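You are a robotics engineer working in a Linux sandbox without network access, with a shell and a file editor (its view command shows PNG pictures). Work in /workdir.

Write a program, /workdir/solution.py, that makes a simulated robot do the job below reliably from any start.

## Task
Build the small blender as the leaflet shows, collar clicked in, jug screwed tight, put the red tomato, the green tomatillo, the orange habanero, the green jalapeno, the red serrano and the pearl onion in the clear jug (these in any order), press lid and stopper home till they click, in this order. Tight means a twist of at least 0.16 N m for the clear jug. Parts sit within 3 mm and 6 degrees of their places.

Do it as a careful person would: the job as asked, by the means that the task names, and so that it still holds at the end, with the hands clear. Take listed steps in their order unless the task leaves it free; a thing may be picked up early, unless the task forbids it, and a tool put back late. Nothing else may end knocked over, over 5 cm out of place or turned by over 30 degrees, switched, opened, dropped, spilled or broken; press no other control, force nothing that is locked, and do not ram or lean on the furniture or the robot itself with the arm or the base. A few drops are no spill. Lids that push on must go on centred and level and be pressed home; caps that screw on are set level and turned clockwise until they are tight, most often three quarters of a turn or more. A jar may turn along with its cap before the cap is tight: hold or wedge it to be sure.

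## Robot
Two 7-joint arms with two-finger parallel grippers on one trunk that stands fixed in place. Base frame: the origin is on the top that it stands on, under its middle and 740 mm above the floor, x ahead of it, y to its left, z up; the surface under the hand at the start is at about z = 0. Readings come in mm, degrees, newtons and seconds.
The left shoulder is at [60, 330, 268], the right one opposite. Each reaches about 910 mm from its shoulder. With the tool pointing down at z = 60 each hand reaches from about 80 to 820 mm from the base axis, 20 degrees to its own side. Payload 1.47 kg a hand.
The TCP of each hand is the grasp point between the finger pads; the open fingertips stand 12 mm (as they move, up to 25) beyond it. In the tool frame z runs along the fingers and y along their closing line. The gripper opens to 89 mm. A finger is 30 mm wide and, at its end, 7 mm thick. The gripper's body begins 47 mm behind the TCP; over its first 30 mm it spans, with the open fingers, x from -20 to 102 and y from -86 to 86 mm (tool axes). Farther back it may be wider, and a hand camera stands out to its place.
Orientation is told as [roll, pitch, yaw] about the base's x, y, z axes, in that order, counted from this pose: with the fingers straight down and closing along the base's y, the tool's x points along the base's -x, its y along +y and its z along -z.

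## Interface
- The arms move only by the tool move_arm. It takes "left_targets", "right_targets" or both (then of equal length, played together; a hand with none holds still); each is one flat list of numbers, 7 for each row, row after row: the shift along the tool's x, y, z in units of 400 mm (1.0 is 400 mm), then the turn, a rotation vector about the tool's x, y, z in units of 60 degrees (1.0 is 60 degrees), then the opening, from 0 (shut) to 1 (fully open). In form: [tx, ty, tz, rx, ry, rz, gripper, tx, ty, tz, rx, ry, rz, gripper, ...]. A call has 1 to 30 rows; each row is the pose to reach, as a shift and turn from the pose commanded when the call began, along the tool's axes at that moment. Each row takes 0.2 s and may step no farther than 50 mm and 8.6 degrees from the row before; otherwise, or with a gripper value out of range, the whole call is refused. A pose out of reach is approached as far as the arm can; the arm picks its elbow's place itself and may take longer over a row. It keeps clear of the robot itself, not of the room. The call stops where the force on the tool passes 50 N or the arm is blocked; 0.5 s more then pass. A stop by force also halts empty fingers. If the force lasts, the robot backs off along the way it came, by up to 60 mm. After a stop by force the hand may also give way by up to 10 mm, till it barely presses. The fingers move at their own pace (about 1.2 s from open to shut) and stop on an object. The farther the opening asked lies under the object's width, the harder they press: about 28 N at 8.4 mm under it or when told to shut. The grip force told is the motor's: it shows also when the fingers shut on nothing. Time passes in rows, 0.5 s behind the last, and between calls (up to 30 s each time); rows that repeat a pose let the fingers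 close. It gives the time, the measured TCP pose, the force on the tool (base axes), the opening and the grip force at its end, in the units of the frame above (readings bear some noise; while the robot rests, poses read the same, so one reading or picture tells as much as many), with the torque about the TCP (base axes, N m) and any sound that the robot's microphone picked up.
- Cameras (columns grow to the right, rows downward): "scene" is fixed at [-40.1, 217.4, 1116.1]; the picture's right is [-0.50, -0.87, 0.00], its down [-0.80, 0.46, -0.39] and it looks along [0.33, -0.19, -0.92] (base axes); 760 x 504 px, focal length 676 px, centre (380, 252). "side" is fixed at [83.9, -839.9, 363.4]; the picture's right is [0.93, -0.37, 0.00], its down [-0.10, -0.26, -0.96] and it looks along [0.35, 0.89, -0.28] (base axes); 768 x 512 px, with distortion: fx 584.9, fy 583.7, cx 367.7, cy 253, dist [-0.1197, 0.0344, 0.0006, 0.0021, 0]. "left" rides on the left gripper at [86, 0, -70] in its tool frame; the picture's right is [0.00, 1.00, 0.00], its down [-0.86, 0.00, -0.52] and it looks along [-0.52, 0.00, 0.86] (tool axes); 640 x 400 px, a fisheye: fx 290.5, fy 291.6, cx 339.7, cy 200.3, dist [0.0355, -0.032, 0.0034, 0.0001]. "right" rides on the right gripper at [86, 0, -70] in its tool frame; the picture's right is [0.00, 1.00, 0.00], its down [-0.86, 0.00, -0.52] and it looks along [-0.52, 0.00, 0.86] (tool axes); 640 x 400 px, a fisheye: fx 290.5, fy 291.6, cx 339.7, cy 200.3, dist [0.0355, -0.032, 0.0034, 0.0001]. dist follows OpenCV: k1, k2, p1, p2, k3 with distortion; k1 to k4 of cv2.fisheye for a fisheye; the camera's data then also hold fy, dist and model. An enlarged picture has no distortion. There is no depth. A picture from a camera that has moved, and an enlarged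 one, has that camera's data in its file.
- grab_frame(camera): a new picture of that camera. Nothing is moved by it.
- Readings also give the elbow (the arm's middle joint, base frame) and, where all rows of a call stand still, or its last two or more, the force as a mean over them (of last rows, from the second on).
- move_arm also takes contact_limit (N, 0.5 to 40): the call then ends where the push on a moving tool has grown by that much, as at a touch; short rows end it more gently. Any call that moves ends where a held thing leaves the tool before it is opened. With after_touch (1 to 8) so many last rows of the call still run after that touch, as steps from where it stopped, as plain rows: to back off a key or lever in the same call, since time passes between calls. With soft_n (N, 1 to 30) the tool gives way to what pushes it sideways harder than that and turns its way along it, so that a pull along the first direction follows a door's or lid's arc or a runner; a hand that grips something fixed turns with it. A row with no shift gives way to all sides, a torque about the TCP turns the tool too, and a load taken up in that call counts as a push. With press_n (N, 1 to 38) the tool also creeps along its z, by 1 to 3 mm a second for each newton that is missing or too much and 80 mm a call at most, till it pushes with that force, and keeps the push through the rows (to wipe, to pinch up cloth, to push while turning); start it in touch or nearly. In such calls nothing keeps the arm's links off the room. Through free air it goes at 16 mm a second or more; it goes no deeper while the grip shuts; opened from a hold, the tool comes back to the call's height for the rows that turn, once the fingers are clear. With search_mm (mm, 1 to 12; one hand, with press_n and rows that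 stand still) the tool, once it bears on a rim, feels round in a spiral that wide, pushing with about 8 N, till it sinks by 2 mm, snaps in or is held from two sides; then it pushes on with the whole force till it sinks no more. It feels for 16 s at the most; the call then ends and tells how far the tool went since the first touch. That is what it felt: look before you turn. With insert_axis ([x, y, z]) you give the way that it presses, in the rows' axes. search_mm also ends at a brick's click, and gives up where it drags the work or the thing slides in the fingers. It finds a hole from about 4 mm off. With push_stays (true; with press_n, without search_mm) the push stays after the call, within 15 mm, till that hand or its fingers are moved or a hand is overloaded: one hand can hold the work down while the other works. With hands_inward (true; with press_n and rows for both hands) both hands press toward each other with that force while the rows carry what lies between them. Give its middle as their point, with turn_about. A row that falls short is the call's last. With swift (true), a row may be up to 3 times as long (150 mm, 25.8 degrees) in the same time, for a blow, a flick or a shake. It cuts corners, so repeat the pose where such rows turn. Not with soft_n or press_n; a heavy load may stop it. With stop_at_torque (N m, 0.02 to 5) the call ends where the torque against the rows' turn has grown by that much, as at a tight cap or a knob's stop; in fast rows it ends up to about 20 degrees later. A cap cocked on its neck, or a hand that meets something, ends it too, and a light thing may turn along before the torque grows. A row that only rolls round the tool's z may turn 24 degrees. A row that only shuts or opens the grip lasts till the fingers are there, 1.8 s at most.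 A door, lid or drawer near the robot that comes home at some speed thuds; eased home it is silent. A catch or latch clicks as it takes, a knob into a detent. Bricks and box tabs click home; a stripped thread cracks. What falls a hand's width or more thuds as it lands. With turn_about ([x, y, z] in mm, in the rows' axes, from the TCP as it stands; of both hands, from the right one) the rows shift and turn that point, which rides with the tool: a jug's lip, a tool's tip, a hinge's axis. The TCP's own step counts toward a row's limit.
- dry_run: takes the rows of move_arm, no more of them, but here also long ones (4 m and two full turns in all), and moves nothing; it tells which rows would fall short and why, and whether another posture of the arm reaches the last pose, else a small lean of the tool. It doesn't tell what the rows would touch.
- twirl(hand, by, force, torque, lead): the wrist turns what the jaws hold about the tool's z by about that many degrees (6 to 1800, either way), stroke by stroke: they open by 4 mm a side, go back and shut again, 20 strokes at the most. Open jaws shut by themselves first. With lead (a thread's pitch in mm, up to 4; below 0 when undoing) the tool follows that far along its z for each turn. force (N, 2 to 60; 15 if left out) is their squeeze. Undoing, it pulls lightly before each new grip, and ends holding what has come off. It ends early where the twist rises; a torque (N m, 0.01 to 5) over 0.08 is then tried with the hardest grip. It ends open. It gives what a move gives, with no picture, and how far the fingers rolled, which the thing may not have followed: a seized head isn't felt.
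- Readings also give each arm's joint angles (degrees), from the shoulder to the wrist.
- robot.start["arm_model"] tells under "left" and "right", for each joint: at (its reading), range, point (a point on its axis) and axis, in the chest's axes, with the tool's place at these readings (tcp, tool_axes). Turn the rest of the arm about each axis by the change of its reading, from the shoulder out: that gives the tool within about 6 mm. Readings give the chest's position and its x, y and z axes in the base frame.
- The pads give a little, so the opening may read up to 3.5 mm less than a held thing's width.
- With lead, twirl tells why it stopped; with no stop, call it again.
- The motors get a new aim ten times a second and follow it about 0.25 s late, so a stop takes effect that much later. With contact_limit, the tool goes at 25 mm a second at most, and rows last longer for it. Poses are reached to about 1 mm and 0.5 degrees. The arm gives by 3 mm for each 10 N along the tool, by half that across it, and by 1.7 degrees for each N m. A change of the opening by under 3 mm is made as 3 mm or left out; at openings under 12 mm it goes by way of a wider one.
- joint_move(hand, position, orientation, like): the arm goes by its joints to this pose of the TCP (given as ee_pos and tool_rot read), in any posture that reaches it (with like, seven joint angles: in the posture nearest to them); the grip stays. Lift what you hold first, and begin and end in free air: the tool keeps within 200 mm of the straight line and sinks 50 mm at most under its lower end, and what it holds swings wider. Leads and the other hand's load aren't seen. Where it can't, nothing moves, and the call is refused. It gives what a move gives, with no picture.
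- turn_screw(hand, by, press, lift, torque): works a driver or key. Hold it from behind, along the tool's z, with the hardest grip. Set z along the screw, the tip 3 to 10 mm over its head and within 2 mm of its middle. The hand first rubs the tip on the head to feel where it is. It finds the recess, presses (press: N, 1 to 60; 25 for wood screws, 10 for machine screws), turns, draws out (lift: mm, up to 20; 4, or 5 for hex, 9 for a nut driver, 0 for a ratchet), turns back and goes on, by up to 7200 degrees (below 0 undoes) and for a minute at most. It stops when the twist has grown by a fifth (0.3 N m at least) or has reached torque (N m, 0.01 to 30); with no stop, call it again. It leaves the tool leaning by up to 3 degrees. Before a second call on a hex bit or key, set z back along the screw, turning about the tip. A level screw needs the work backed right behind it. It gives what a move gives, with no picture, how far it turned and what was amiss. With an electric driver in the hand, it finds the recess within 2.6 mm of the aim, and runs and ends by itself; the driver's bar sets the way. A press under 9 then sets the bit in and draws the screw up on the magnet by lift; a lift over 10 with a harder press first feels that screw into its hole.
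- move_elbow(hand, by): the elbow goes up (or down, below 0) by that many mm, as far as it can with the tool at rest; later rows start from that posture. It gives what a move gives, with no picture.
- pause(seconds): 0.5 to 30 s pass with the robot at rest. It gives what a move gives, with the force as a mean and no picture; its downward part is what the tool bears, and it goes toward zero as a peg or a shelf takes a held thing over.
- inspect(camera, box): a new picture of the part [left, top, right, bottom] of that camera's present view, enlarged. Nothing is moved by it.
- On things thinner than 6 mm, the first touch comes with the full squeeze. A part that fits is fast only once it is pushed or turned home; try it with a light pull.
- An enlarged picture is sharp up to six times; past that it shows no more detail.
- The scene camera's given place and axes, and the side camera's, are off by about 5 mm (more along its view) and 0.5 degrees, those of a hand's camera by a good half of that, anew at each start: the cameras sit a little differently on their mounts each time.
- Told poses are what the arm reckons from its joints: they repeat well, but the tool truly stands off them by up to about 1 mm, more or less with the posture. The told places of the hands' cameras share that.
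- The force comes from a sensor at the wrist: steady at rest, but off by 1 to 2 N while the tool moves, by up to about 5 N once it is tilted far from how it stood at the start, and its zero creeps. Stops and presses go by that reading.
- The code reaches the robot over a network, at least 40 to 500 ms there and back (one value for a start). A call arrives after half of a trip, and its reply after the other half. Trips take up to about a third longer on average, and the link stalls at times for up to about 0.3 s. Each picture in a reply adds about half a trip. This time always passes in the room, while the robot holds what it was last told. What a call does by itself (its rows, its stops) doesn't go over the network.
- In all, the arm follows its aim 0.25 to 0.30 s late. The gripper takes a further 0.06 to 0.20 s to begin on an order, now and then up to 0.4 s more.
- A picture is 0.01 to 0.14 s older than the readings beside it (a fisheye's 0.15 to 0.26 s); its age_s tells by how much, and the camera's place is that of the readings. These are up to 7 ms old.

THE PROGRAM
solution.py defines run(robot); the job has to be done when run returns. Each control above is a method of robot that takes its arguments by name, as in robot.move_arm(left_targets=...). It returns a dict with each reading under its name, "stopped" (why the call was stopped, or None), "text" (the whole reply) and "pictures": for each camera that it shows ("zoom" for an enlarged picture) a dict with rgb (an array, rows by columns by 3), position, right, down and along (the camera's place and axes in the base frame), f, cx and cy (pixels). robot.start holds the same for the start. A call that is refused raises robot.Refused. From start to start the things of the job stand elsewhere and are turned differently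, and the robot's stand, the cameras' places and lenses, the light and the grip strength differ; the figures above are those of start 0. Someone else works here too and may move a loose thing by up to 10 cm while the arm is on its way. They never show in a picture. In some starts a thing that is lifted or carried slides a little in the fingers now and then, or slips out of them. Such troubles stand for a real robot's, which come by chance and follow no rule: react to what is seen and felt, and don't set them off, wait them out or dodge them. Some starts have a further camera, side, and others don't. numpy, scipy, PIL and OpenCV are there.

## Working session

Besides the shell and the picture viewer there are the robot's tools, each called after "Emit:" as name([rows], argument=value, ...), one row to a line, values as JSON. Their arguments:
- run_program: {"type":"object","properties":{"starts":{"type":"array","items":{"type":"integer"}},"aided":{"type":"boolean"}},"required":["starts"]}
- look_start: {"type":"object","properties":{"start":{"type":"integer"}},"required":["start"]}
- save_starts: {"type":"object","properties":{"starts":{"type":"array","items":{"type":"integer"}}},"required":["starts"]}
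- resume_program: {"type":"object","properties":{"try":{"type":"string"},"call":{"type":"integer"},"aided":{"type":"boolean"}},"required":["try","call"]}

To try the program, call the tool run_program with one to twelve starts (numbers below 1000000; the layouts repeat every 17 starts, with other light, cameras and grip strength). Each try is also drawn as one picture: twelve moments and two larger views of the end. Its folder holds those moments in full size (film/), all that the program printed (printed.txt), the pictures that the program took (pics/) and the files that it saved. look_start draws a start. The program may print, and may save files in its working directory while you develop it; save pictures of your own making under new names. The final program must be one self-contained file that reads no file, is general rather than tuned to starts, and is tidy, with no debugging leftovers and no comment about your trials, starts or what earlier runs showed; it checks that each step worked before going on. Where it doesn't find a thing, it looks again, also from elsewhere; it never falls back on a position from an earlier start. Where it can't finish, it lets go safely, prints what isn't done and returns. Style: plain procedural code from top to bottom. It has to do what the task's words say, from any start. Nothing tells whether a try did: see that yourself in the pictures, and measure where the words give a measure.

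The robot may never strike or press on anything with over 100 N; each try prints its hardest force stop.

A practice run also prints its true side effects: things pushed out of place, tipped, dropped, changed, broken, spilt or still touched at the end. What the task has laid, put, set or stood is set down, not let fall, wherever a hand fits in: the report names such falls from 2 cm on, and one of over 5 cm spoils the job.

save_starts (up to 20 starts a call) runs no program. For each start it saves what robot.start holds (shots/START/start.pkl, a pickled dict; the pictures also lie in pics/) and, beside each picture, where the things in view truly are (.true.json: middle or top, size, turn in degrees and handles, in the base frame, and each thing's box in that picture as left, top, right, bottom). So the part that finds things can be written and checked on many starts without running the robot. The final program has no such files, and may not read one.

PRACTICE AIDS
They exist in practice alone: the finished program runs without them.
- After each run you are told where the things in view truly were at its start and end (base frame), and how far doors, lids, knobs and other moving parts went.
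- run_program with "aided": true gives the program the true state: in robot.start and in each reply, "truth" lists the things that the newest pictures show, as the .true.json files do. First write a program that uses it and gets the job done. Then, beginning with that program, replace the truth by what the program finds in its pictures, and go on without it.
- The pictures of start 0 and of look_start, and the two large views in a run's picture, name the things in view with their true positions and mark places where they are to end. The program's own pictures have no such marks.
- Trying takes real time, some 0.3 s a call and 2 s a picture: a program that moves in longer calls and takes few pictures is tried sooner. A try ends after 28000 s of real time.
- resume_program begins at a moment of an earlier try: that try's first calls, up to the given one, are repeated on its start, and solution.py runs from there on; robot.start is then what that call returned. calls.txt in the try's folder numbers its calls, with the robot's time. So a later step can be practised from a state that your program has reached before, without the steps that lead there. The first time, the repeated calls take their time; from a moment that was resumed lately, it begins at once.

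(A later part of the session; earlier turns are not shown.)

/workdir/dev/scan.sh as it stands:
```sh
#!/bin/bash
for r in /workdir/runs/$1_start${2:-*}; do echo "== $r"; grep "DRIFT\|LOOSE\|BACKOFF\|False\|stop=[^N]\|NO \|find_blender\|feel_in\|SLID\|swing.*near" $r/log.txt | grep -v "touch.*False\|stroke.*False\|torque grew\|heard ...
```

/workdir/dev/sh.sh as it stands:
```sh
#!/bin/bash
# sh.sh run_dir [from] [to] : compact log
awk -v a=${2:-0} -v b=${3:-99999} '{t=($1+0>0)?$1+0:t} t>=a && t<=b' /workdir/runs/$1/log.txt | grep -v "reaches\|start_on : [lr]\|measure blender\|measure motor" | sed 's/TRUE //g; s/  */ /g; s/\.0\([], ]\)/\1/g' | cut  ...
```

Emit:
run_program(starts=[55,156,158,164,170,172,174,177,182,184,186,190], aided=true)

```text
start 55: the program ran to its end; ended at 1076 s after 808 calls; force stops 0; side effects: none; picture: runs/051_start55/film.png
truly, at the start (base frame, mm): teal motor unit middle [324.0, 84.0, 52.0], turned -179.0 degrees; steel rotor middle [437.0, 295.0, 27.0], turned -40.0 degrees; red gasket middle [288.0, 330.0, 18.0], turned -90.0 degrees; black jug collar middle [318.0, 247.0, 18.0], turned -109.0 degrees; clear jug middle [431.0, 444.0, 44.0], turned 2.0 degrees; red tomato middle [476.0, -370.0, 26.0], turned -17.0 degrees; mini jug top [408.0, 487.0, 50.0], turned 2.0 degrees; green tomatillo middle [437.0, -309.0, 23.0], turned -17.0 degrees; orange habanero middle [418.0, -408.0, 23.0], turned -17.0 degrees; green jalapeno middle [351.0, -452.0, 16.0], turned 41.0 degrees; red serrano middle [311.0, -393.0, 14.0], turned 22.0 degrees; pearl onion middle [379.0, -349.0, 24.0], turned -57.0 degrees; teal jug lid middle [347.0, -236.0, 22.0], turned 123.0 degrees; black lid stopper middle [248.0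, -324.0, 20.0], turned 123.0 degrees; blender leaflet middle [628.0, 102.0, 133.0], turned -91.0 degrees; grey prep board middle [337.0, -332.0, 4.0], turned 123.0 degrees
truly, at the end (base frame, mm): teal motor unit middle [323.0, 85.0, 52.0], turned 179.0 degrees; steel rotor middle [324.0, 82.0, 105.0], turned -55.0 degrees; red gasket middle [324.0, 82.0, 102.0], turned -136.0 degrees; black jug collar middle [323.0, 81.0, 102.0], turned 179.0 degrees; clear jug middle [339.0, 97.0, 179.0], turned 45.0 degrees; red tomato middle [330.0, 93.0, 139.0], turned 56.0 degrees; mini jug top [323.0, 81.0, 136.0], turned 45.0 degrees; green tomatillo middle [308.0, 66.0, 147.0], turned -17.0 degrees; orange habanero middle [302.0, 94.0, 160.0], turned 49.0 degrees; green jalapeno middle [326.0, 89.0, 168.0], turned 59.0 degrees; red serrano middle [331.0, 47.0, 172.0], turned -2.0 degrees; pearl onion middle [341.0, 63.0, 157.0], turned 38.0 degrees; teal jug lid middle [323.0, 81.0, 260.0], turned -175.0 degrees; black lid stopper middle [323.0, 81.0, 276.0], turned 79.0 degrees; striped tortilla cloth middle [330.0, 608.0, 18.0], its own corners [[436.0, 572.0, 4.0], [384.0, 652.0, 7.0], [282.0, 581.0, 8.0], [367.0, 604.0, 22.0]], 19% lying open; yellow prep board middle [370.0, 345.0, 10.0], turned -90.0 degrees
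truly, parts that move: window handle turns from 0 (shut) to 90 (open) degrees: 0 at the start, 0 to 0 on the way, 0 at the end
The blender is built, filled and closed.

start 156: the program ran to its end; ended at 1037 s after 773 calls; force stops 0; side effects: none; picture: runs/051_start156/film.png
truly, at the start (base frame, mm): teal motor unit middle [318.0, -246.0, 52.0], turned 13.0 degrees; steel rotor middle [378.0, -38.0, 28.0], turned -88.0 degrees; red gasket middle [294.0, 31.0, 18.0], turned -88.0 degrees; black jug collar middle [476.0, -44.0, 18.0], turned -79.0 degrees; clear jug middle [330.0, 157.0, 44.0], turned 159.0 degrees; red tomato middle [249.0, -745.0, 26.0], turned -94.0 degrees; mini jug top [334.0, 109.0, 50.0], turned 159.0 degrees; green tomatillo middle [299.0, -693.0, 23.0], turned -94.0 degrees; orange habanero middle [199.0, -696.0, 23.0], turned -95.0 degrees; green jalapeno middle [141.0, -641.0, 16.0], turned -36.0 degrees; red serrano middle [190.0, -589.0, 14.0], turned -55.0 degrees; pearl onion middle [248.0, -646.0, 24.0], turned -134.0 degrees; teal jug lid middle [351.0, -589.0, 22.0], turned 46.0 degrees; black lid stopper middle [244.0, -513.0, 20.0], turned 46.0 degrees; yellow prep board middle [376.0, 48.0, 10.0], turned -88.0 degrees; blender leaflet middle [629.0, -231.0, 133.0], turned -89.0 degrees
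truly, at the end (base frame, mm): teal motor unit middle [319.0, -245.0, 52.0], turned 12.0 degrees; steel rotor middle [319.0, -241.0, 105.0], turned -91.0 degrees; red gasket middle [316.0, -242.0, 102.0], turned 135.0 degrees; black jug collar middle [318.0, -242.0, 102.0], turned -171.0 degrees; clear jug middle [340.0, -238.0, 179.0], turned 10.0 degrees; red tomato middle [311.0, -252.0, 139.0], turned 1.0 degrees; mini jug top [318.0, -242.0, 136.0], turned 10.0 degrees; green tomatillo middle [339.0, -231.0, 147.0], turned -49.0 degrees; orange habanero middle [311.0, -218.0, 148.0], turned 21.0 degrees; green jalapeno middle [299.0, -235.0, 161.0], turned -23.0 degrees; red serrano middle [329.0, -213.0, 167.0], turned -18.0 degrees; pearl onion middle [305.0, -266.0, 171.0], turned -27.0 degrees; teal jug lid middle [318.0, -242.0, 260.0], turned 105.0 degrees; black lid stopper middle [318.0, -242.0, 276.0], turned 90.0 degrees; grey prep board middle [255.0, -602.0, 4.0], turned 46.0 degrees; striped tortilla cloth middle [330.0, 308.0, 18.0], its own corners [[436.0, 272.0, 4.0], [384.0, 352.0, 7.0], [282.0, 281.0, 8.0], [367.0, 304.0, 22.0]], 19% lying open
The blender is built, filled and closed.

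start 158: the program ran to its end; ended at 1155 s after 752 calls; force stops 0; side effects: none; picture: runs/051_start158/film.png
truly, at the start (base frame, mm): teal motor unit middle [304.0, -250.0, 52.0], turned -42.0 degrees; steel rotor middle [273.0, 5.0, 27.0], turned -134.0 degrees; red gasket middle [238.0, 80.0, 18.0], turned -90.0 degrees; black jug collar middle [405.0, 126.0, 18.0], turned -93.0 degrees; clear jug middle [330.0, 232.0, 45.0], turned -174.0 degrees; red tomato middle [369.0, -463.0, 26.0], turned 123.0 degrees; mini jug top [353.0, 191.0, 56.0], turned -174.0 degrees; green tomatillo middle [361.0, -535.0, 23.0], turned 123.0 degrees; orange habanero middle [439.0, -471.0, 23.0], turned 123.0 degrees; green jalapeno middle [519.0, -479.0, 16.0], turned -178.0 degrees; red serrano middle [512.0, -550.0, 14.0], turned 162.0 degrees; pearl onion middle [431.0, -541.0, 24.0], turned 83.0 degrees; teal jug lid middle [385.0, -649.0, 22.0], turned -97.0 degrees; black lid stopper middle [516.0, -644.0, 20.0], turned -97.0 degrees; yellow prep board middle [320.0, 95.0, 10.0], turned -90.0 degrees; grey prep board middle [453.0, -581.0, 4.0], turned -97.0 degrees
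truly, at the end (base frame, mm): teal motor unit middle [299.0, -251.0, 52.0], turned -48.0 degrees; steel rotor middle [301.0, -249.0, 105.0], turned 179.0 degrees; red gasket middle [302.0, -248.0, 102.0], turned -62.0 degrees; black jug collar middle [302.0, -248.0, 102.0], turned -46.0 degrees; clear jug middle [323.0, -243.0, 179.0], turned 15.0 degrees; red tomato middle [314.0, -246.0, 140.0], turned -170.0 degrees; mini jug top [302.0, -248.0, 136.0], turned 15.0 degrees; green tomatillo middle [280.0, -256.0, 147.0], turned 129.0 degrees; orange habanero middle [300.0, -249.0, 170.0], turned 122.0 degrees; green jalapeno middle [306.0, -275.0, 146.0], turned -172.0 degrees; red serrano middle [322.0, -263.0, 168.0], turned -176.0 degrees; pearl onion middle [292.0, -223.0, 154.0], turned -168.0 degrees; teal jug lid middle [302.0, -248.0, 260.0], turned 26.0 degrees; black lid stopper middle [302.0, -248.0, 276.0], turned -47.0 degrees; striped tortilla cloth middle [281.0, 358.0, 18.0], its own corners [[393.0, 321.0, 11.0], [335.0, 402.0, 7.0], [232.0, 331.0, 8.0], [317.0, 355.0, 22.0]], 20% lying open; grey prep board middle [456.0, -582.0, 4.0], turned -97.0 degrees
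truly, parts that move: window handle turns from 0 (shut) to 90 (open) degrees: 0 at the start, 0 to 0 on the way, 0 at the end; window sash turns from 0 (shut) to 80 (open) degrees: 0 at the start, 0 to 0 on the way, 0 at the end
The blender is built, filled and closed.

start 164: the program ran to its end; ended at 1111 s after 781 calls; force stops 0; side effects: none; picture: runs/051_start164/film.png
truly, at the start (base frame, mm): teal motor unit middle [408.0, -264.0, 52.0], turned -68.0 degrees; steel rotor middle [334.0, 159.0, 27.0], turned -43.0 degrees; red gasket middle [282.0, 48.0, 18.0], turned -97.0 degrees; black jug collar middle [451.0, -57.0, 18.0], turned 40.0 degrees; clear jug middle [524.0, 160.0, 43.0], turned -20.0 degrees; red tomato middle [217.0, -727.0, 26.0], turned -112.0 degrees; mini jug top [520.0, 208.0, 50.0], turned -20.0 degrees; green tomatillo middle [280.0, -692.0, 23.0], turned -112.0 degrees; orange habanero middle [184.0, -665.0, 23.0], turned -112.0 degrees; green jalapeno middle [145.0, -595.0, 16.0], turned -54.0 degrees; red serrano middle [207.0, -560.0, 14.0], turned -73.0 degrees; pearl onion middle [246.0, -631.0, 24.0], turned -152.0 degrees; teal jug lid middle [360.0, -609.0, 22.0], turned 28.0 degrees; black lid stopper middle [282.0, -503.0, 20.0], turned 28.0 degrees; yellow prep board middle [365.0, 52.0, 10.0], turned -97.0 degrees; blender leaflet middle [630.0, -230.0, 133.0], turned -91.0 degrees
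truly, at the end (base frame, mm): teal motor unit middle [405.0, -263.0, 52.0], turned -74.0 degrees; steel rotor middle [407.0, -262.0, 105.0], turned -117.0 degrees; red gasket middle [408.0, -262.0, 102.0], turned -56.0 degrees; black jug collar middle [408.0, -262.0, 102.0], turned 104.0 degrees; clear jug middle [408.0, -240.0, 179.0], turned 91.0 degrees; red tomato middle [419.0, -270.0, 139.0], turned 15.0 degrees; mini jug top [408.0, -262.0, 136.0], turned 91.0 degrees; green tomatillo middle [399.0, -242.0, 148.0], turned 18.0 degrees; orange habanero middle [428.0, -246.0, 160.0], turned -88.0 degrees; green jalapeno middle [413.0, -261.0, 167.0], turned -29.0 degrees; red serrano middle [417.0, -291.0, 155.0], turned 10.0 degrees; pearl onion middle [386.0, -273.0, 158.0], turned -97.0 degrees; teal jug lid middle [408.0, -262.0, 260.0], turned 79.0 degrees; black lid stopper middle [408.0, -262.0, 276.0], turned 64.0 degrees; grey prep board middle [266.0, -592.0, 4.0], turned 28.0 degrees; striped tortilla cloth middle [330.0, 308.0, 18.0], its own corners [[436.0, 272.0, 4.0], [385.0, 352.0, 7.0], [282.0, 281.0, 8.0], [368.0, 304.0, 22.0]], 19% lying open
truly, parts that move: window handle turns from 0 (shut) to 90 (open) degrees: 0 at the start, 0 to 0 on the way, 0 at the end
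The blender is built, filled and closed.

start 170: the program ran to its end; ended at 1155 s after 773 calls; force stops 0; side effects: none; picture: runs/051_start170/film.png
truly, at the start (base frame, mm): teal motor unit middle [314.0, 85.0, 52.0], turned -72.0 degrees; steel rotor middle [447.0, 267.0, 27.0], turned 71.0 degrees; red gasket middle [288.0, 330.0, 18.0], turned -90.0 degrees; black jug collar middle [202.0, 312.0, 14.0], turned 176.0 degrees; clear jug middle [426.0, 470.0, 44.0], turned 42.0 degrees; red tomato middle [246.0, -355.0, 26.0], turned -122.0 degrees; mini jug top [381.0, 487.0, 50.0], turned 42.0 degrees; green tomatillo middle [314.0, -333.0, 23.0], turned -122.0 degrees; orange habanero middle [225.0, -289.0, 23.0], turned -123.0 degrees; green jalapeno middle [199.0, -212.0, 16.0], turned -64.0 degrees; red serrano middle [267.0, -189.0, 14.0], turned -83.0 degrees; pearl onion middle [292.0, -267.0, 24.0], turned -162.0 degrees; teal jug lid middle [409.0, -266.0, 22.0], turned 18.0 degrees; black lid stopper middle [350.0, -148.0, 20.0], turned 18.0 degrees; yellow prep board middle [370.0, 345.0, 10.0], turned -90.0 degrees; blender leaflet middle [620.0, 103.0, 133.0], turned -88.0 degrees
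truly, at the end (base frame, mm): teal motor unit middle [313.0, 85.0, 52.0], turned -76.0 degrees; steel rotor middle [316.0, 87.0, 105.0], turned 38.0 degrees; red gasket middle [317.0, 85.0, 102.0], turned -142.0 degrees; black jug collar middle [317.0, 86.0, 102.0], turned 102.0 degrees; clear jug middle [339.0, 85.0, 179.0], turned -3.0 degrees; red tomato middle [327.0, 80.0, 139.0], turned -67.0 degrees; mini jug top [317.0, 86.0, 136.0], turned -3.0 degrees; green tomatillo middle [297.0, 97.0, 148.0], turned -61.0 degrees; orange habanero middle [335.0, 65.0, 181.0], turned -131.0 degrees; green jalapeno middle [332.0, 114.0, 153.0], turned 76.0 degrees; red serrano middle [297.0, 97.0, 181.0], turned -7.0 degrees; pearl onion middle [317.0, 87.0, 174.0], turned 177.0 degrees; teal jug lid middle [317.0, 86.0, 260.0], turned 80.0 degrees; black lid stopper middle [317.0, 86.0, 276.0], turned 35.0 degrees; striped tortilla cloth middle [330.0, 608.0, 18.0], its own corners [[436.0, 572.0, 4.0], [384.0, 652.0, 7.0], [282.0, 581.0, 8.0], [367.0, 604.0, 22.0]], 19% lying open; yellow prep board middle [370.0, 345.0, 10.0], turned -90.0 degrees
truly, parts that move: window handle turns from 0 (shut) to 90 (open) degrees: 0 at the start, 0 to 0 on the way, 0 at the end
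The blender is built, filled and closed.

start 172: the program ran to its end; ended at 291 s after 183 calls; force stops 0; side effects: none; picture: runs/051_start172/film.png
truly, at the start (base frame, mm): teal motor unit middle [319.0, -125.0, 52.0], turned -70.0 degrees; steel rotor middle [382.0, 153.0, 27.0], turned -86.0 degrees; red gasket middle [224.0, 132.0, 18.0], turned -90.0 degrees; black jug collar middle [417.0, 61.0, 18.0], turned 84.0 degrees; clear jug middle [230.0, 275.0, 43.0], turned 90.0 degrees; red tomato middle [203.0, -608.0, 26.0], turned -146.0 degrees; mini jug top [187.0, 254.0, 50.0], turned 90.0 degrees; green tomatillo middle [275.0, -615.0, 23.0], turned -146.0 degrees; orange habanero middle [210.0, -538.0, 23.0], turned -146.0 degrees; green jalapeno middle [217.0, -458.0, 16.0], turned -88.0 degrees; red serrano middle [289.0, -464.0, 14.0], turned -107.0 degrees; pearl onion middle [281.0, -545.0, 24.0], turned 174.0 degrees; teal jug lid middle [388.0, -590.0, 22.0], turned -6.0 degrees; black lid stopper middle [382.0, -459.0, 20.0], turned -6.0 degrees; blender leaflet middle [566.0, -129.0, 133.0], turned -91.0 degrees; red peg middle [10.0, -965.0, 8.0], turned -6.0 degrees
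truly, at the end (base frame, mm): teal motor unit middle [319.0, -125.0, 52.0], turned -70.0 degrees; steel rotor middle [382.0, 153.0, 27.0], turned -86.0 degrees; red gasket middle [224.0, 132.0, 18.0], turned -90.0 degrees; black jug collar middle [473.0, 60.0, 29.0], turned 105.0 degrees; clear jug middle [230.0, 275.0, 43.0], turned 90.0 degrees; red tomato middle [203.0, -608.0, 26.0], turned -146.0 degrees; mini jug top [187.0, 254.0, 51.0], turned 90.0 degrees; green tomatillo middle [275.0, -615.0, 23.0], turned -146.0 degrees; orange habanero middle [210.0, -538.0, 23.0], turned -146.0 degrees; green jalapeno middle [217.0, -458.0, 16.0], turned -88.0 degrees; red serrano middle [289.0, -464.0, 14.0], turned -107.0 degrees; pearl onion middle [281.0, -545.0, 24.0], turned 174.0 degrees; teal jug lid middle [388.0, -590.0, 22.0], turned -6.0 degrees; black lid stopper middle [382.0, -459.0, 20.0], turned -6.0 degrees; grey prep board middle [320.0, -523.0, 4.0], turned -6.0 degrees; striped tortilla cloth middle [280.0, 408.0, 18.0], its own corners [[386.0, 372.0, 4.0], [335.0, 452.0, 7.0], [232.0, 381.0, 8.0], [318.0, 404.0, 22.0]], 19% lying open
truly, parts that move: window handle turns from 0 (shut) to 90 (open) degrees: 0 at the start, 0 to 0 on the way, 0 at the end
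Stopped because the collar wasn't found. Not done: clicking the collar in, setting the rotor in, laying the gasket in, screwing the jug on, putting the tomato in, putting the tomatillo in, putting the onion in, putting the habanero in, putting the jalapeno in, putting the serrano in, pressing the lid home, pressing the stopper home.

start 174: the program ran to its end; ended at 1021 s after 756 calls; force stops 0; side effects: none; picture: runs/051_start174/film.png
truly, at the start (base frame, mm): teal motor unit middle [324.0, 84.0, 52.0], turned -179.0 degrees; steel rotor middle [437.0, 295.0, 27.0], turned -40.0 degrees; red gasket middle [288.0, 330.0, 18.0], turned -90.0 degrees; black jug collar middle [318.0, 247.0, 18.0], turned -109.0 degrees; clear jug middle [431.0, 444.0, 44.0], turned 2.0 degrees; red tomato middle [476.0, -370.0, 26.0], turned -17.0 degrees; mini jug top [408.0, 487.0, 50.0], turned 2.0 degrees; green tomatillo middle [437.0, -309.0, 23.0], turned -17.0 degrees; orange habanero middle [418.0, -408.0, 23.0], turned -17.0 degrees; green jalapeno middle [351.0, -452.0, 16.0], turned 41.0 degrees; red serrano middle [311.0, -393.0, 14.0], turned 22.0 degrees; pearl onion middle [379.0, -349.0, 24.0], turned -57.0 degrees; teal jug lid middle [347.0, -236.0, 22.0], turned 123.0 degrees; black lid stopper middle [248.0, -324.0, 20.0], turned 123.0 degrees; grey prep board middle [337.0, -332.0, 4.0], turned 123.0 degrees; blender leaflet middle [628.0, 102.0, 133.0], turned -91.0 degrees
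truly, at the end (base frame, mm): teal motor unit middle [324.0, 84.0, 52.0], turned -180.0 degrees; steel rotor middle [324.0, 81.0, 105.0], turned -52.0 degrees; red gasket middle [325.0, 81.0, 102.0], turned -122.0 degrees; black jug collar middle [324.0, 81.0, 102.0], turned 180.0 degrees; clear jug middle [339.0, 96.0, 179.0], turned 45.0 degrees; red tomato middle [331.0, 91.0, 139.0], turned 48.0 degrees; mini jug top [324.0, 81.0, 136.0], turned 45.0 degrees; green tomatillo middle [317.0, 60.0, 148.0], turned 23.0 degrees; orange habanero middle [301.0, 87.0, 154.0], turned 17.0 degrees; green jalapeno middle [320.0, 89.0, 168.0], turned 106.0 degrees; red serrano middle [296.0, 73.0, 170.0], turned 97.0 degrees; pearl onion middle [345.0, 98.0, 170.0], turned -97.0 degrees; teal jug lid middle [324.0, 81.0, 260.0], turned 157.0 degrees; black lid stopper middle [324.0, 81.0, 276.0], turned 77.0 degrees; striped tortilla cloth middle [330.0, 608.0, 18.0], its own corners [[436.0, 572.0, 4.0], [384.0, 652.0, 7.0], [282.0, 581.0, 8.0], [367.0, 604.0, 22.0]], 19% lying open; yellow prep board middle [370.0, 345.0, 10.0], turned -90.0 degrees
truly, parts that move: window handle turns from 0 (shut) to 90 (open) degrees: 0 at the start, 0 to 0 on the way, 0 at the end
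The blender is built, filled and closed.

start 177: the program ran to its end; ended at 1024 s after 776 calls; force stops 0; side effects: none; picture: runs/051_start177/film.png
truly, at the start (base frame, mm): teal motor unit middle [361.0, -157.0, 52.0], turned -131.0 degrees; steel rotor middle [430.0, 58.0, 27.0], turned 115.0 degrees; red gasket middle [288.0, 130.0, 18.0], turned -90.0 degrees; black jug collar middle [211.0, 105.0, 14.0], turned 91.0 degrees; clear jug middle [395.0, 293.0, 43.0], turned 77.0 degrees; red tomato middle [312.0, -646.0, 26.0], turned -127.0 degrees; mini jug top [348.0, 282.0, 50.0], turned 77.0 degrees; green tomatillo middle [383.0, -630.0, 23.0], turned -127.0 degrees; orange habanero middle [297.0, -578.0, 23.0], turned -128.0 degrees; green jalapeno middle [278.0, -500.0, 16.0], turned -69.0 degrees; red serrano middle [348.0, -483.0, 14.0], turned -88.0 degrees; pearl onion middle [366.0, -562.0, 24.0], turned -167.0 degrees; teal jug lid middle [482.0, -571.0, 22.0], turned 13.0 degrees; black lid stopper middle [435.0, -448.0, 20.0], turned 13.0 degrees; blender leaflet middle [625.0, -120.0, 133.0], turned -90.0 degrees; yellow prep board middle [370.0, 145.0, 10.0], turned -90.0 degrees
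truly, at the end (base frame, mm): teal motor unit middle [359.0, -158.0, 52.0], turned -135.0 degrees; steel rotor middle [361.0, -159.0, 105.0], turned 100.0 degrees; red gasket middle [362.0, -160.0, 102.0], turned 176.0 degrees; black jug collar middle [361.0, -160.0, 102.0], turned 47.0 degrees; clear jug middle [377.0, -144.0, 179.0], turned 46.0 degrees; red tomato middle [368.0, -150.0, 139.0], turned -75.0 degrees; mini jug top [361.0, -160.0, 136.0], turned 46.0 degrees; green tomatillo middle [350.0, -180.0, 147.0], turned -17.0 degrees; orange habanero middle [378.0, -177.0, 157.0], turned 122.0 degrees; green jalapeno middle [360.0, -162.0, 168.0], turned 20.0 degrees; red serrano middle [393.0, -160.0, 153.0], turned 107.0 degrees; pearl onion middle [336.0, -149.0, 156.0], turned 11.0 degrees; teal jug lid middle [361.0, -160.0, 260.0], turned 77.0 degrees; black lid stopper middle [361.0, -160.0, 276.0], turned 61.0 degrees; striped tortilla cloth middle [330.0, 408.0, 18.0], its own corners [[436.0, 372.0, 4.0], [385.0, 452.0, 7.0], [282.0, 381.0, 8.0], [368.0, 404.0, 22.0]], 19% lying open; grey prep board middle [396.0, -529.0, 4.0], turned 13.0 degrees
truly, parts that move: window handle turns from 0 (shut) to 90 (open) degrees: 0 at the start, 0 to 0 on the way, 0 at the end
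The blender is built, filled and closed.

start 182: the program ran to its end; ended at 1163 s after 736 calls; force stops 0; side effects: none; picture: runs/051_start182/film.png
truly, at the start (base frame, mm): teal motor unit middle [399.0, 74.0, 52.0], turned -54.0 degrees; steel rotor middle [248.0, 439.0, 27.0], turned 28.0 degrees; red gasket middle [274.0, 331.0, 18.0], turned -87.0 degrees; black jug collar middle [236.0, 241.0, 18.0], turned 31.0 degrees; clear jug middle [510.0, 398.0, 41.0], turned 15.0 degrees; red tomato middle [445.0, -402.0, 26.0], turned -36.0 degrees; mini jug top [479.0, 435.0, 50.0], turned 15.0 degrees; green tomatillo middle [427.0, -332.0, 23.0], turned -36.0 degrees; orange habanero middle [377.0, -419.0, 23.0], turned -36.0 degrees; green jalapeno middle [299.0, -440.0, 16.0], turned 22.0 degrees; red serrano middle [281.0, -371.0, 14.0], turned 3.0 degrees; pearl onion middle [359.0, -351.0, 24.0], turned -76.0 degrees; teal jug lid middle [366.0, -234.0, 22.0], turned 104.0 degrees; black lid stopper middle [244.0, -285.0, 20.0], turned 104.0 degrees; blender leaflet middle [624.0, 63.0, 133.0], turned -89.0 degrees; yellow prep board middle [355.0, 350.0, 10.0], turned -87.0 degrees
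truly, at the end (base frame, mm): teal motor unit middle [401.0, 74.0, 52.0], turned -57.0 degrees; steel rotor middle [403.0, 77.0, 105.0], turned -59.0 degrees; red gasket middle [404.0, 77.0, 101.0], turned -155.0 degrees; black jug collar middle [404.0, 76.0, 102.0], turned 122.0 degrees; clear jug middle [387.0, 91.0, 179.0], turned 138.0 degrees; red tomato middle [411.0, 65.0, 139.0], turned 50.0 degrees; mini jug top [404.0, 76.0, 136.0], turned 138.0 degrees; green tomatillo middle [409.0, 99.0, 149.0], turned -4.0 degrees; orange habanero middle [387.0, 57.0, 164.0], turned -105.0 degrees; green jalapeno middle [417.0, 86.0, 171.0], turned 54.0 degrees; red serrano middle [384.0, 94.0, 167.0], turned 64.0 degrees; pearl onion middle [379.0, 81.0, 149.0], turned 96.0 degrees; teal jug lid middle [404.0, 76.0, 260.0], turned 154.0 degrees; black lid stopper middle [404.0, 76.0, 276.0], turned 79.0 degrees; striped tortilla cloth middle [330.0, 608.0, 18.0], its own corners [[436.0, 572.0, 4.0], [385.0, 652.0, 7.0], [282.0, 581.0, 8.0], [368.0, 604.0, 22.0]], 19% lying open; yellow prep board middle [355.0, 350.0, 10.0], turned -87.0 degrees
truly, parts that move: window handle turns from 0 (shut) to 90 (open) degrees: 0 at the start, 0 to 0 on the way, 0 at the end
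The blender is built, filled and closed.

start 184: the program ran to its end; ended at 1095 s after 813 calls; force stops 0; side effects: none; picture: runs/051_start184/film.png
truly, at the start (base frame, mm): teal motor unit middle [413.0, 60.0, 52.0], turned -78.0 degrees; steel rotor middle [366.0, 248.0, 28.0], turned -94.0 degrees; red gasket middle [289.0, 325.0, 18.0], turned -94.0 degrees; black jug collar middle [208.0, 241.0, 14.0], turned -144.0 degrees; clear jug middle [476.0, 392.0, 44.0], turned -66.0 degrees; red tomato middle [355.0, -380.0, 26.0], turned -75.0 degrees; mini jug top [507.0, 429.0, 50.0], turned -66.0 degrees; green tomatillo middle [385.0, -315.0, 23.0], turned -75.0 degrees; orange habanero middle [292.0, -351.0, 23.0], turned -75.0 degrees; green jalapeno middle [218.0, -318.0, 16.0], turned -17.0 degrees; red serrano middle [247.0, -253.0, 14.0], turned -36.0 degrees; pearl onion middle [321.0, -287.0, 24.0], turned -115.0 degrees; teal jug lid middle [399.0, -200.0, 22.0], turned 65.0 degrees; black lid stopper middle [272.0, -163.0, 20.0], turned 65.0 degrees; blender leaflet middle [625.0, 80.0, 133.0], turned -90.0 degrees; yellow prep board middle [372.0, 334.0, 10.0], turned -94.0 degrees
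truly, at the end (base frame, mm): teal motor unit middle [414.0, 61.0, 52.0], turned -80.0 degrees; steel rotor middle [417.0, 62.0, 105.0], turned -99.0 degrees; red gasket middle [418.0, 60.0, 102.0], turned -146.0 degrees; black jug collar middle [417.0, 61.0, 102.0], turned -80.0 degrees; clear jug middle [414.0, 83.0, 179.0], turned 98.0 degrees; red tomato middle [420.0, 75.0, 141.0], turned 23.0 degrees; mini jug top [417.0, 61.0, 136.0], turned 98.0 degrees; green tomatillo middle [424.0, 39.0, 149.0], turned 7.0 degrees; orange habanero middle [403.0, 39.0, 172.0], turned -44.0 degrees; green jalapeno middle [444.0, 57.0, 142.0], turned 131.0 degrees; red serrano middle [413.0, 64.0, 163.0], turned -30.0 degrees; pearl onion middle [391.0, 54.0, 151.0], turned 167.0 degrees; teal jug lid middle [417.0, 61.0, 260.0], turned 93.0 degrees; black lid stopper middle [417.0, 61.0, 276.0], turned 62.0 degrees; striped tortilla cloth middle [330.0, 608.0, 18.0], its own corners [[436.0, 572.0, 4.0], [385.0, 652.0, 7.0], [282.0, 581.0, 8.0], [368.0, 604.0, 22.0]], 19% lying open; yellow prep board middle [372.0, 334.0, 10.0], turned -94.0 degrees
truly, parts that move: window sash turns from 0 (shut) to 80 (open) degrees: 0 at the start, 0 to 0 on the way, 0 at the end
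The blender is built, filled and closed.

start 186: the program ran to its end; ended at 1278 s after 795 calls; force stops 0; side effects: none; picture: runs/051_start186/film.png
truly, at the start (base frame, mm): teal motor unit middle [290.0, -216.0, 52.0], turned -160.0 degrees; steel rotor middle [454.0, -45.0, 27.0], turned -24.0 degrees; red gasket middle [288.0, 30.0, 18.0], turned -90.0 degrees; black jug collar middle [204.0, 12.0, 14.0], turned 177.0 degrees; clear jug middle [438.0, 185.0, 44.0], turned 8.0 degrees; red tomato middle [204.0, -438.0, 26.0], turned 115.0 degrees; mini jug top [410.0, 225.0, 50.0], turned 8.0 degrees; green tomatillo middle [185.0, -507.0, 23.0], turned 115.0 degrees; orange habanero middle [271.0, -456.0, 23.0], turned 115.0 degrees; green jalapeno middle [349.0, -476.0, 16.0], turned 173.0 degrees; red serrano middle [331.0, -545.0, 14.0], turned 154.0 degrees; pearl onion middle [253.0, -524.0, 24.0], turned 75.0 degrees; teal jug lid middle [191.0, -623.0, 22.0], turned -105.0 degrees; black lid stopper middle [321.0, -638.0, 20.0], turned -105.0 degrees; yellow prep board middle [370.0, 45.0, 10.0], turned -90.0 degrees; grey prep board middle [268.0, -567.0, 4.0], turned -105.0 degrees
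truly, at the end (base frame, mm): teal motor unit middle [293.0, -217.0, 52.0], turned -165.0 degrees; steel rotor middle [293.0, -221.0, 105.0], turned -51.0 degrees; red gasket middle [295.0, -220.0, 102.0], turned -55.0 degrees; black jug collar middle [294.0, -220.0, 102.0], turned -163.0 degrees; clear jug middle [298.0, -199.0, 179.0], turned 77.0 degrees; red tomato middle [297.0, -209.0, 139.0], turned -159.0 degrees; mini jug top [294.0, -220.0, 136.0], turned 77.0 degrees; green tomatillo middle [277.0, -237.0, 147.0], turned 137.0 degrees; orange habanero middle [271.0, -210.0, 160.0], turned -48.0 degrees; green jalapeno middle [309.0, -216.0, 164.0], turned 179.0 degrees; red serrano middle [313.0, -236.0, 174.0], turned -153.0 degrees; pearl onion middle [312.0, -240.0, 153.0], turned -120.0 degrees; teal jug lid middle [294.0, -220.0, 260.0], turned 49.0 degrees; black lid stopper middle [294.0, -220.0, 276.0], turned -6.0 degrees; grey prep board middle [268.0, -567.0, 4.0], turned -105.0 degrees; striped tortilla cloth middle [330.0, 308.0, 18.0], its own corners [[436.0, 272.0, 4.0], [384.0, 352.0, 7.0], [282.0, 281.0, 8.0], [367.0, 304.0, 22.0]], 19% lying open
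The blender is built, filled and closed.

start 190: the program ran to its end; ended at 1331 s after 865 calls; force stops 0; side effects: none; picture: runs/051_start190/film.png
truly, at the start (base frame, mm): teal motor unit middle [318.0, -246.0, 52.0], turned 13.0 degrees; steel rotor middle [378.0, -38.0, 28.0], turned -88.0 degrees; red gasket middle [294.0, 31.0, 18.0], turned -88.0 degrees; black jug collar middle [476.0, -44.0, 18.0], turned -79.0 degrees; clear jug middle [330.0, 157.0, 44.0], turned 159.0 degrees; red tomato middle [249.0, -745.0, 26.0], turned -94.0 degrees; mini jug top [334.0, 109.0, 50.0], turned 159.0 degrees; green tomatillo middle [299.0, -693.0, 23.0], turned -94.0 degrees; orange habanero middle [199.0, -696.0, 23.0], turned -95.0 degrees; green jalapeno middle [141.0, -641.0, 16.0], turned -36.0 degrees; red serrano middle [190.0, -589.0, 14.0], turned -55.0 degrees; pearl onion middle [248.0, -646.0, 24.0], turned -134.0 degrees; teal jug lid middle [351.0, -589.0, 22.0], turned 46.0 degrees; black lid stopper middle [244.0, -513.0, 20.0], turned 46.0 degrees; yellow prep board middle [376.0, 48.0, 10.0], turned -88.0 degrees; grey prep board middle [255.0, -601.0, 4.0], turned 46.0 degrees
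truly, at the end (base frame, mm): teal motor unit middle [318.0, -244.0, 52.0], turned 11.0 degrees; steel rotor middle [318.0, -240.0, 105.0], turned -110.0 degrees; red gasket middle [318.0, -242.0, 101.0], turned 143.0 degrees; black jug collar middle [318.0, -241.0, 102.0], turned -169.0 degrees; clear jug middle [339.0, -236.0, 179.0], turned 12.0 degrees; red tomato middle [330.0, -242.0, 139.0], turned 6.0 degrees; mini jug top [318.0, -241.0, 136.0], turned 12.0 degrees; green tomatillo middle [294.0, -241.0, 149.0], turned -133.0 degrees; orange habanero middle [319.0, -266.0, 159.0], turned 19.0 degrees; green jalapeno middle [323.0, -237.0, 168.0], turned 17.0 degrees; red serrano middle [339.0, -251.0, 163.0], turned 8.0 degrees; pearl onion middle [314.0, -214.0, 157.0], turned 25.0 degrees; teal jug lid middle [318.0, -241.0, 260.0], turned 104.0 degrees; black lid stopper middle [318.0, -241.0, 276.0], turned 105.0 degrees; grey prep board middle [255.0, -601.0, 4.0], turned 46.0 degrees; striped tortilla cloth middle [330.0, 308.0, 18.0], its own corners [[436.0, 272.0, 4.0], [384.0, 352.0, 7.0], [282.0, 281.0, 8.0], [367.0, 304.0, 22.0]], 19% lying open
truly, parts that move: window handle turns from 0 (shut) to 90 (open) degrees: 0 at the start, 0 to 0 on the way, 0 at the end
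The blender is built, filled and closed.
```

```bash
cd /workdir && ls && dev/scan.sh 051 2>&1 | cut -c1-200 | head -120
```

```text
__pycache__
dev
mk.sh
my
pics
runs
shots
solution.py
src
src_044
src_048
src_049
src_050
src_051
start0
tools_list.py
== /workdir/runs/051_start156
 992 DRIFT stopper move_arm touch right z=315 by [0.3 0.9 2. ] w=36.4 f=28.1
 1006 feel_in stopper right: True took 11s by [-0.2 -1. -7.4] stopper [319, -242, 277] yaw 90 tilt 1 z [265, 289]
tamps 1
== /workdir/runs/051_start158
 1071 sight stopper right: #71 False err [-134. -9. 0.] tilt 0.0/0
tamps 1
== /workdir/runs/051_start164
 120 take collar right: False w=72 f=0.4 collar [413, -7, 18] yaw 41 tilt 0 z [8, 28]
BACKOFF 120.3 collar [450.8 -56.6 45.7] 72 0.4 collar [413, -7, 18] yaw 41 tilt 0 z [8, 28]
 436 swing left: near room 125/101/325 arm 14/14/410
 436 travel left: NO TRAVEL
 440 swing left: near room 324/85/145 arm 414/13/89
 446 travel left: NO TRAVEL
tamps 1
== /workdir/runs/051_start170
 1062 sight stopper left: #71 False err [-159. 464. 0.] tilt 0.0/0
 1070 sight stopper right: #72 False err [-159. 464. 0.] tilt 0.0/0
tamps 1
== /workdir/runs/051_start172
 [move_arm t=127.3 stop=None reach=False heard=thud]
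 127 DRIFT collar move_arm start_on z=270 by [ 6.7 -6.7 220.4] w=53 f=1.1
 127 LOOSE collar 53 1.1 collar [427, 58, 25] yaw 70 tilt 33 z [-5, 56]
BACKOFF 127.3 collar [417.5 61.2 270.5] 53 1.1 collar [427, 58, 25] yaw 70 tilt 33 z [-5, 56]
 137 sight collar left: #17 False 
 140 sight collar left: #18 False 
 184 sight collar left: #25 False 
 189 sight collar left: #26 False 
 195 sight collar left: #27 False 
 204 sight collar right: #28 False 
 212 sight collar left: #29 False 
 260 sight collar left: #36 False 
 269 sight collar right: #37 False 
 274 sight collar right: #38 False 
 282 sight collar left: #39 False 
 286 sight collar left: #40 False 
tamps 0
== /workdir/runs/051_start174
 618 DRIFT tomatillo joint_move swing right z=400 by [ 3.2 -0.1 0.3] w=33.6 f=3.1
 978 DRIFT stopper move_arm bring stopper left z=369 by [-1.8 -0.2 2.2] w=36.4 f=25.3
tamps 1
== /workdir/runs/051_start177
 406 DRIFT jug move_arm catch_thread left z=253 by [3.4 1.1 1.8] w=9.2 f=28.8
 642 take onion right: False w=54 f=0.1 onion [367, -561, 24] yaw -165 tilt 0 z [8, 39]
BACKOFF 641.9 onion [ 369.7 -546.5 50.1] 54 0.1 onion [367, -561, 24] yaw -165 tilt 0 z [8, 39]
 951 sight stopper left: #73 False err [-234. 568. 0.] tilt 0.0/0
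tamps 1
== /workdir/runs/051_start182
 435 DRIFT jug move_arm orbit right z=253 by [-2.2 2.9 -2.1] w=9.2 f=28.3
tamps 0
== /workdir/runs/051_start184
 995 sight stopper left: #72 False err [-69. 409. 0.] tilt 0.0/0
 1004 sight stopper right: #73 False err [-69. 409. 0.] tilt 0.0/0
 1008 sight stopper right: #74 False err [-69. 409. 0.] tilt 0.0/0
 1014 sight stopper right: #75 False err [-69. 409. 0.] tilt 0.0/0
tamps 2
== /workdir/runs/051_start186
 441 travel left: NO TRAVEL
 456 swing left: near room 182/182/325 arm -1/-1/317
 1164 sight stopper right: #71 False err [-135. 12. 0.] tilt 0.0/0
 1174 sight stopper left: #72 False err [-135. 12. 0.] tilt 0.0/0
 1241 feel_in stopper right: True took 6s by [-0.9 0.3 -4.3] stopper [294, -219, 280] yaw -9 tilt 1 z [267, 292]
tamps 1
== /workdir/runs/051_start190
 146 DRIFT collar move_arm lower collar right z=168 by [-0.7 -1.8 0.2] w=57.6 f=27.6
 [move_arm t=217.6 stop=stopped in row 2 (right hand): the held thing left the tool; the comma reach=False heard=thud]
 218 DRIFT rotor move_arm start_on z=270 by [ 1.2 -0.2 209.1] w=0 f=20.2
BACKOFF 217.6 rotor [378.2 -38.6 269.7] 0 20.2 rotor [379, -38, 28] yaw -93 tilt 0 z [9, 46]
 341 DRIFT gasket joint_move swing right z=270 by [-0.8 -1.6 1.1] w=5.3 f=25.9
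 489 DRIFT jug move_arm settle left z=263 by [ 2.7 -2.3 -0.6] w=8.4 f=28.0
 519 feel_in jug left: False took 24s by [4. 0.9 0.8] jug [324, -264, 187] yaw -79 tilt 1 z [111, 264]
 519 lower jug left: False
 560 lower jug left: False
 804 DRIFT tomato joint_move swing right z=400 by [-0.7 0.4 2.5] w=39.1 f=3.4
tamps 1
== /workdir/runs/051_start55
 1049 feel_in stopper left: True took 9s by [-1.6 0.1 -6.9] stopper [323, 81, 277] yaw 79 tilt 1 z [265, 290]
tamps 1
```

```bash
cd /workdir && W=170 dev/sh.sh 051_start172 | head -120
```

```text
 33 survey : coll:5,520 gask:3,742 haba:6,636 jala:5 jug:11,377 lid:9,495 moto:5,375 onio:5,930 roto:3,747 serr:8,162 stop:8,135 toma:5 toma:9,173
 60 solve_mount : 0.19
 60 calibrate right: True err [1.41 0.02 0. ] tilt 0.0/0 yaw 0
 85 solve_mount : 0.17
 85 calibrate left: True err [ 1.62 -0.83 0. ] tilt 0.0/0 yaw 0
 92 measure jug: #14 sup 0.58 ctr-err [2.91 0.92 0.47] yaw 0 tilt 84.4/85
 98 measure collar: #15 sup 0.88 err [ 1.82 -0.96 -1.47] tilt 0.4/0 yaw -84
 108 measure collar: #16 sup 0.84 err [ 0.72 -0.55 -0.05] tilt 0.4/0 yaw 0
 119 touch left: False short [-0.17 -0.33 0.46] F [ 0.2 -0.3 0. ] 
 122 gripped collar w=57.5 f=27.2 rel [-1.3 0.5 24.9]
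 123 gripped collar w=57.5 f=27 rel [-1.3 1. 25.2]
 125 take collar left: True w=57.5 f=27.4 collar [417, 61, 143] yaw 84 tilt 0 z [133, 153]
 [move_arm t=127.3 stop=None reach=False heard=thud]
 127 DRIFT collar move_arm start_on z=270 by [ 6.7 -6.7 220.4] w=53 f=1.1
 127 LOOSE collar 53 1.1 collar [427, 58, 25] yaw 70 tilt 33 z [-5, 56]
BACKOFF 127.3 collar [417.5 61.2 270.5] 53 1.1 collar [427, 58, 25] yaw 70 tilt 33 z [-5, 56]
 137 measure collar: #17 sup 0.30 err [-3.24 5. -9.56] tilt 5.5/125 yaw 75
 137 sight collar left: #17 False 
 140 measure collar: #18 sup 0.28 err [ -3.39 5.24 -10.3 ] tilt 1.9/125 yaw 75
 140 sight collar left: #18 False 
 168 survey : coll:4,618 gask:1,744 haba:3,554 jala:5 jug:9,602 lid:5,894 moto:5,304 onio:2,924 roto:1,782 serr:2,163 stop:1021,10 toma:5 toma:5,176
 184 measure collar: #25 sup 0.25 err [ -2.57 -0.3 -11.17] tilt 2.1/125 yaw 75
 184 sight collar left: #25 False 
 189 measure collar: #26 sup 0.35 err [-444.93 474.4 -22.01] tilt 8.5/125 yaw 75
 189 measure collar: #26 sup 0.27 err [-463.4 474.86 -19.16] tilt 3.1/125 yaw 75
 189 measure collar: #26 sup 0.28 err [-296.14 353.74 -19.39] tilt 1.7/125 yaw 75
 189 sight collar left: #26 False 
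 195 measure collar: #27 sup 0.22 err [-172.58 358.63 -19.14] tilt 1.3/125 yaw 75
 195 measure collar: #27 sup 0.18 err [-129.56 365.99 -10.46] tilt 0.8/125 yaw 75
 195 measure collar: #27 sup 0.22 err [-169.7 360.99 -11.76] tilt 2.9/125 yaw 75
 195 sight collar left: #27 False 
 204 measure collar: #28 sup 0.21 err [ -95.27 -511.69 -19.11] tilt 1.7/125 yaw 75
 204 sight collar right: #28 False 
 212 measure collar: #29 sup 0.34 err [-411.27 484.55 -19.48] tilt 6.7/125 yaw 75
 212 measure collar: #29 sup 0.26 err [-265.77 391.22 -19. ] tilt 1.1/125 yaw 75
 212 measure collar: #29 sup 0.28 err [-416.5 510.32 -8.62] tilt 0.7/125 yaw 75
 212 sight collar left: #29 False 
 246 survey : coll:5,530 gask:3,741 haba:3,551 jala:2 jug:2,47 lid:5,889 moto:5,510 onio:2,924 roto:4,299 serr:2,162 stop:2,544 toma:5 toma:5,740
 260 measure collar: #36 sup 0.28 err [ -3.29 7.76 -11.24] tilt 1.2/125 yaw 75
 260 sight collar left: #36 False 
 269 measure collar: #37 sup 0.18 err [ -82.59 -511.57 -12.31] tilt 0.8/125 yaw 75
 269 measure collar: #37 sup 0.18 err [ -12.42 -499.96 -11.29] tilt 2.2/125 yaw 75
 269 sight collar right: #37 False 
 274 sight collar right: #38 False 
 282 sight collar left: #39 False 
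 286 measure collar: #40 sup 0.19 err [-157.12 291.98 -19.72] tilt 1.5/125 yaw 75
 286 sight collar left: #40 False 
```

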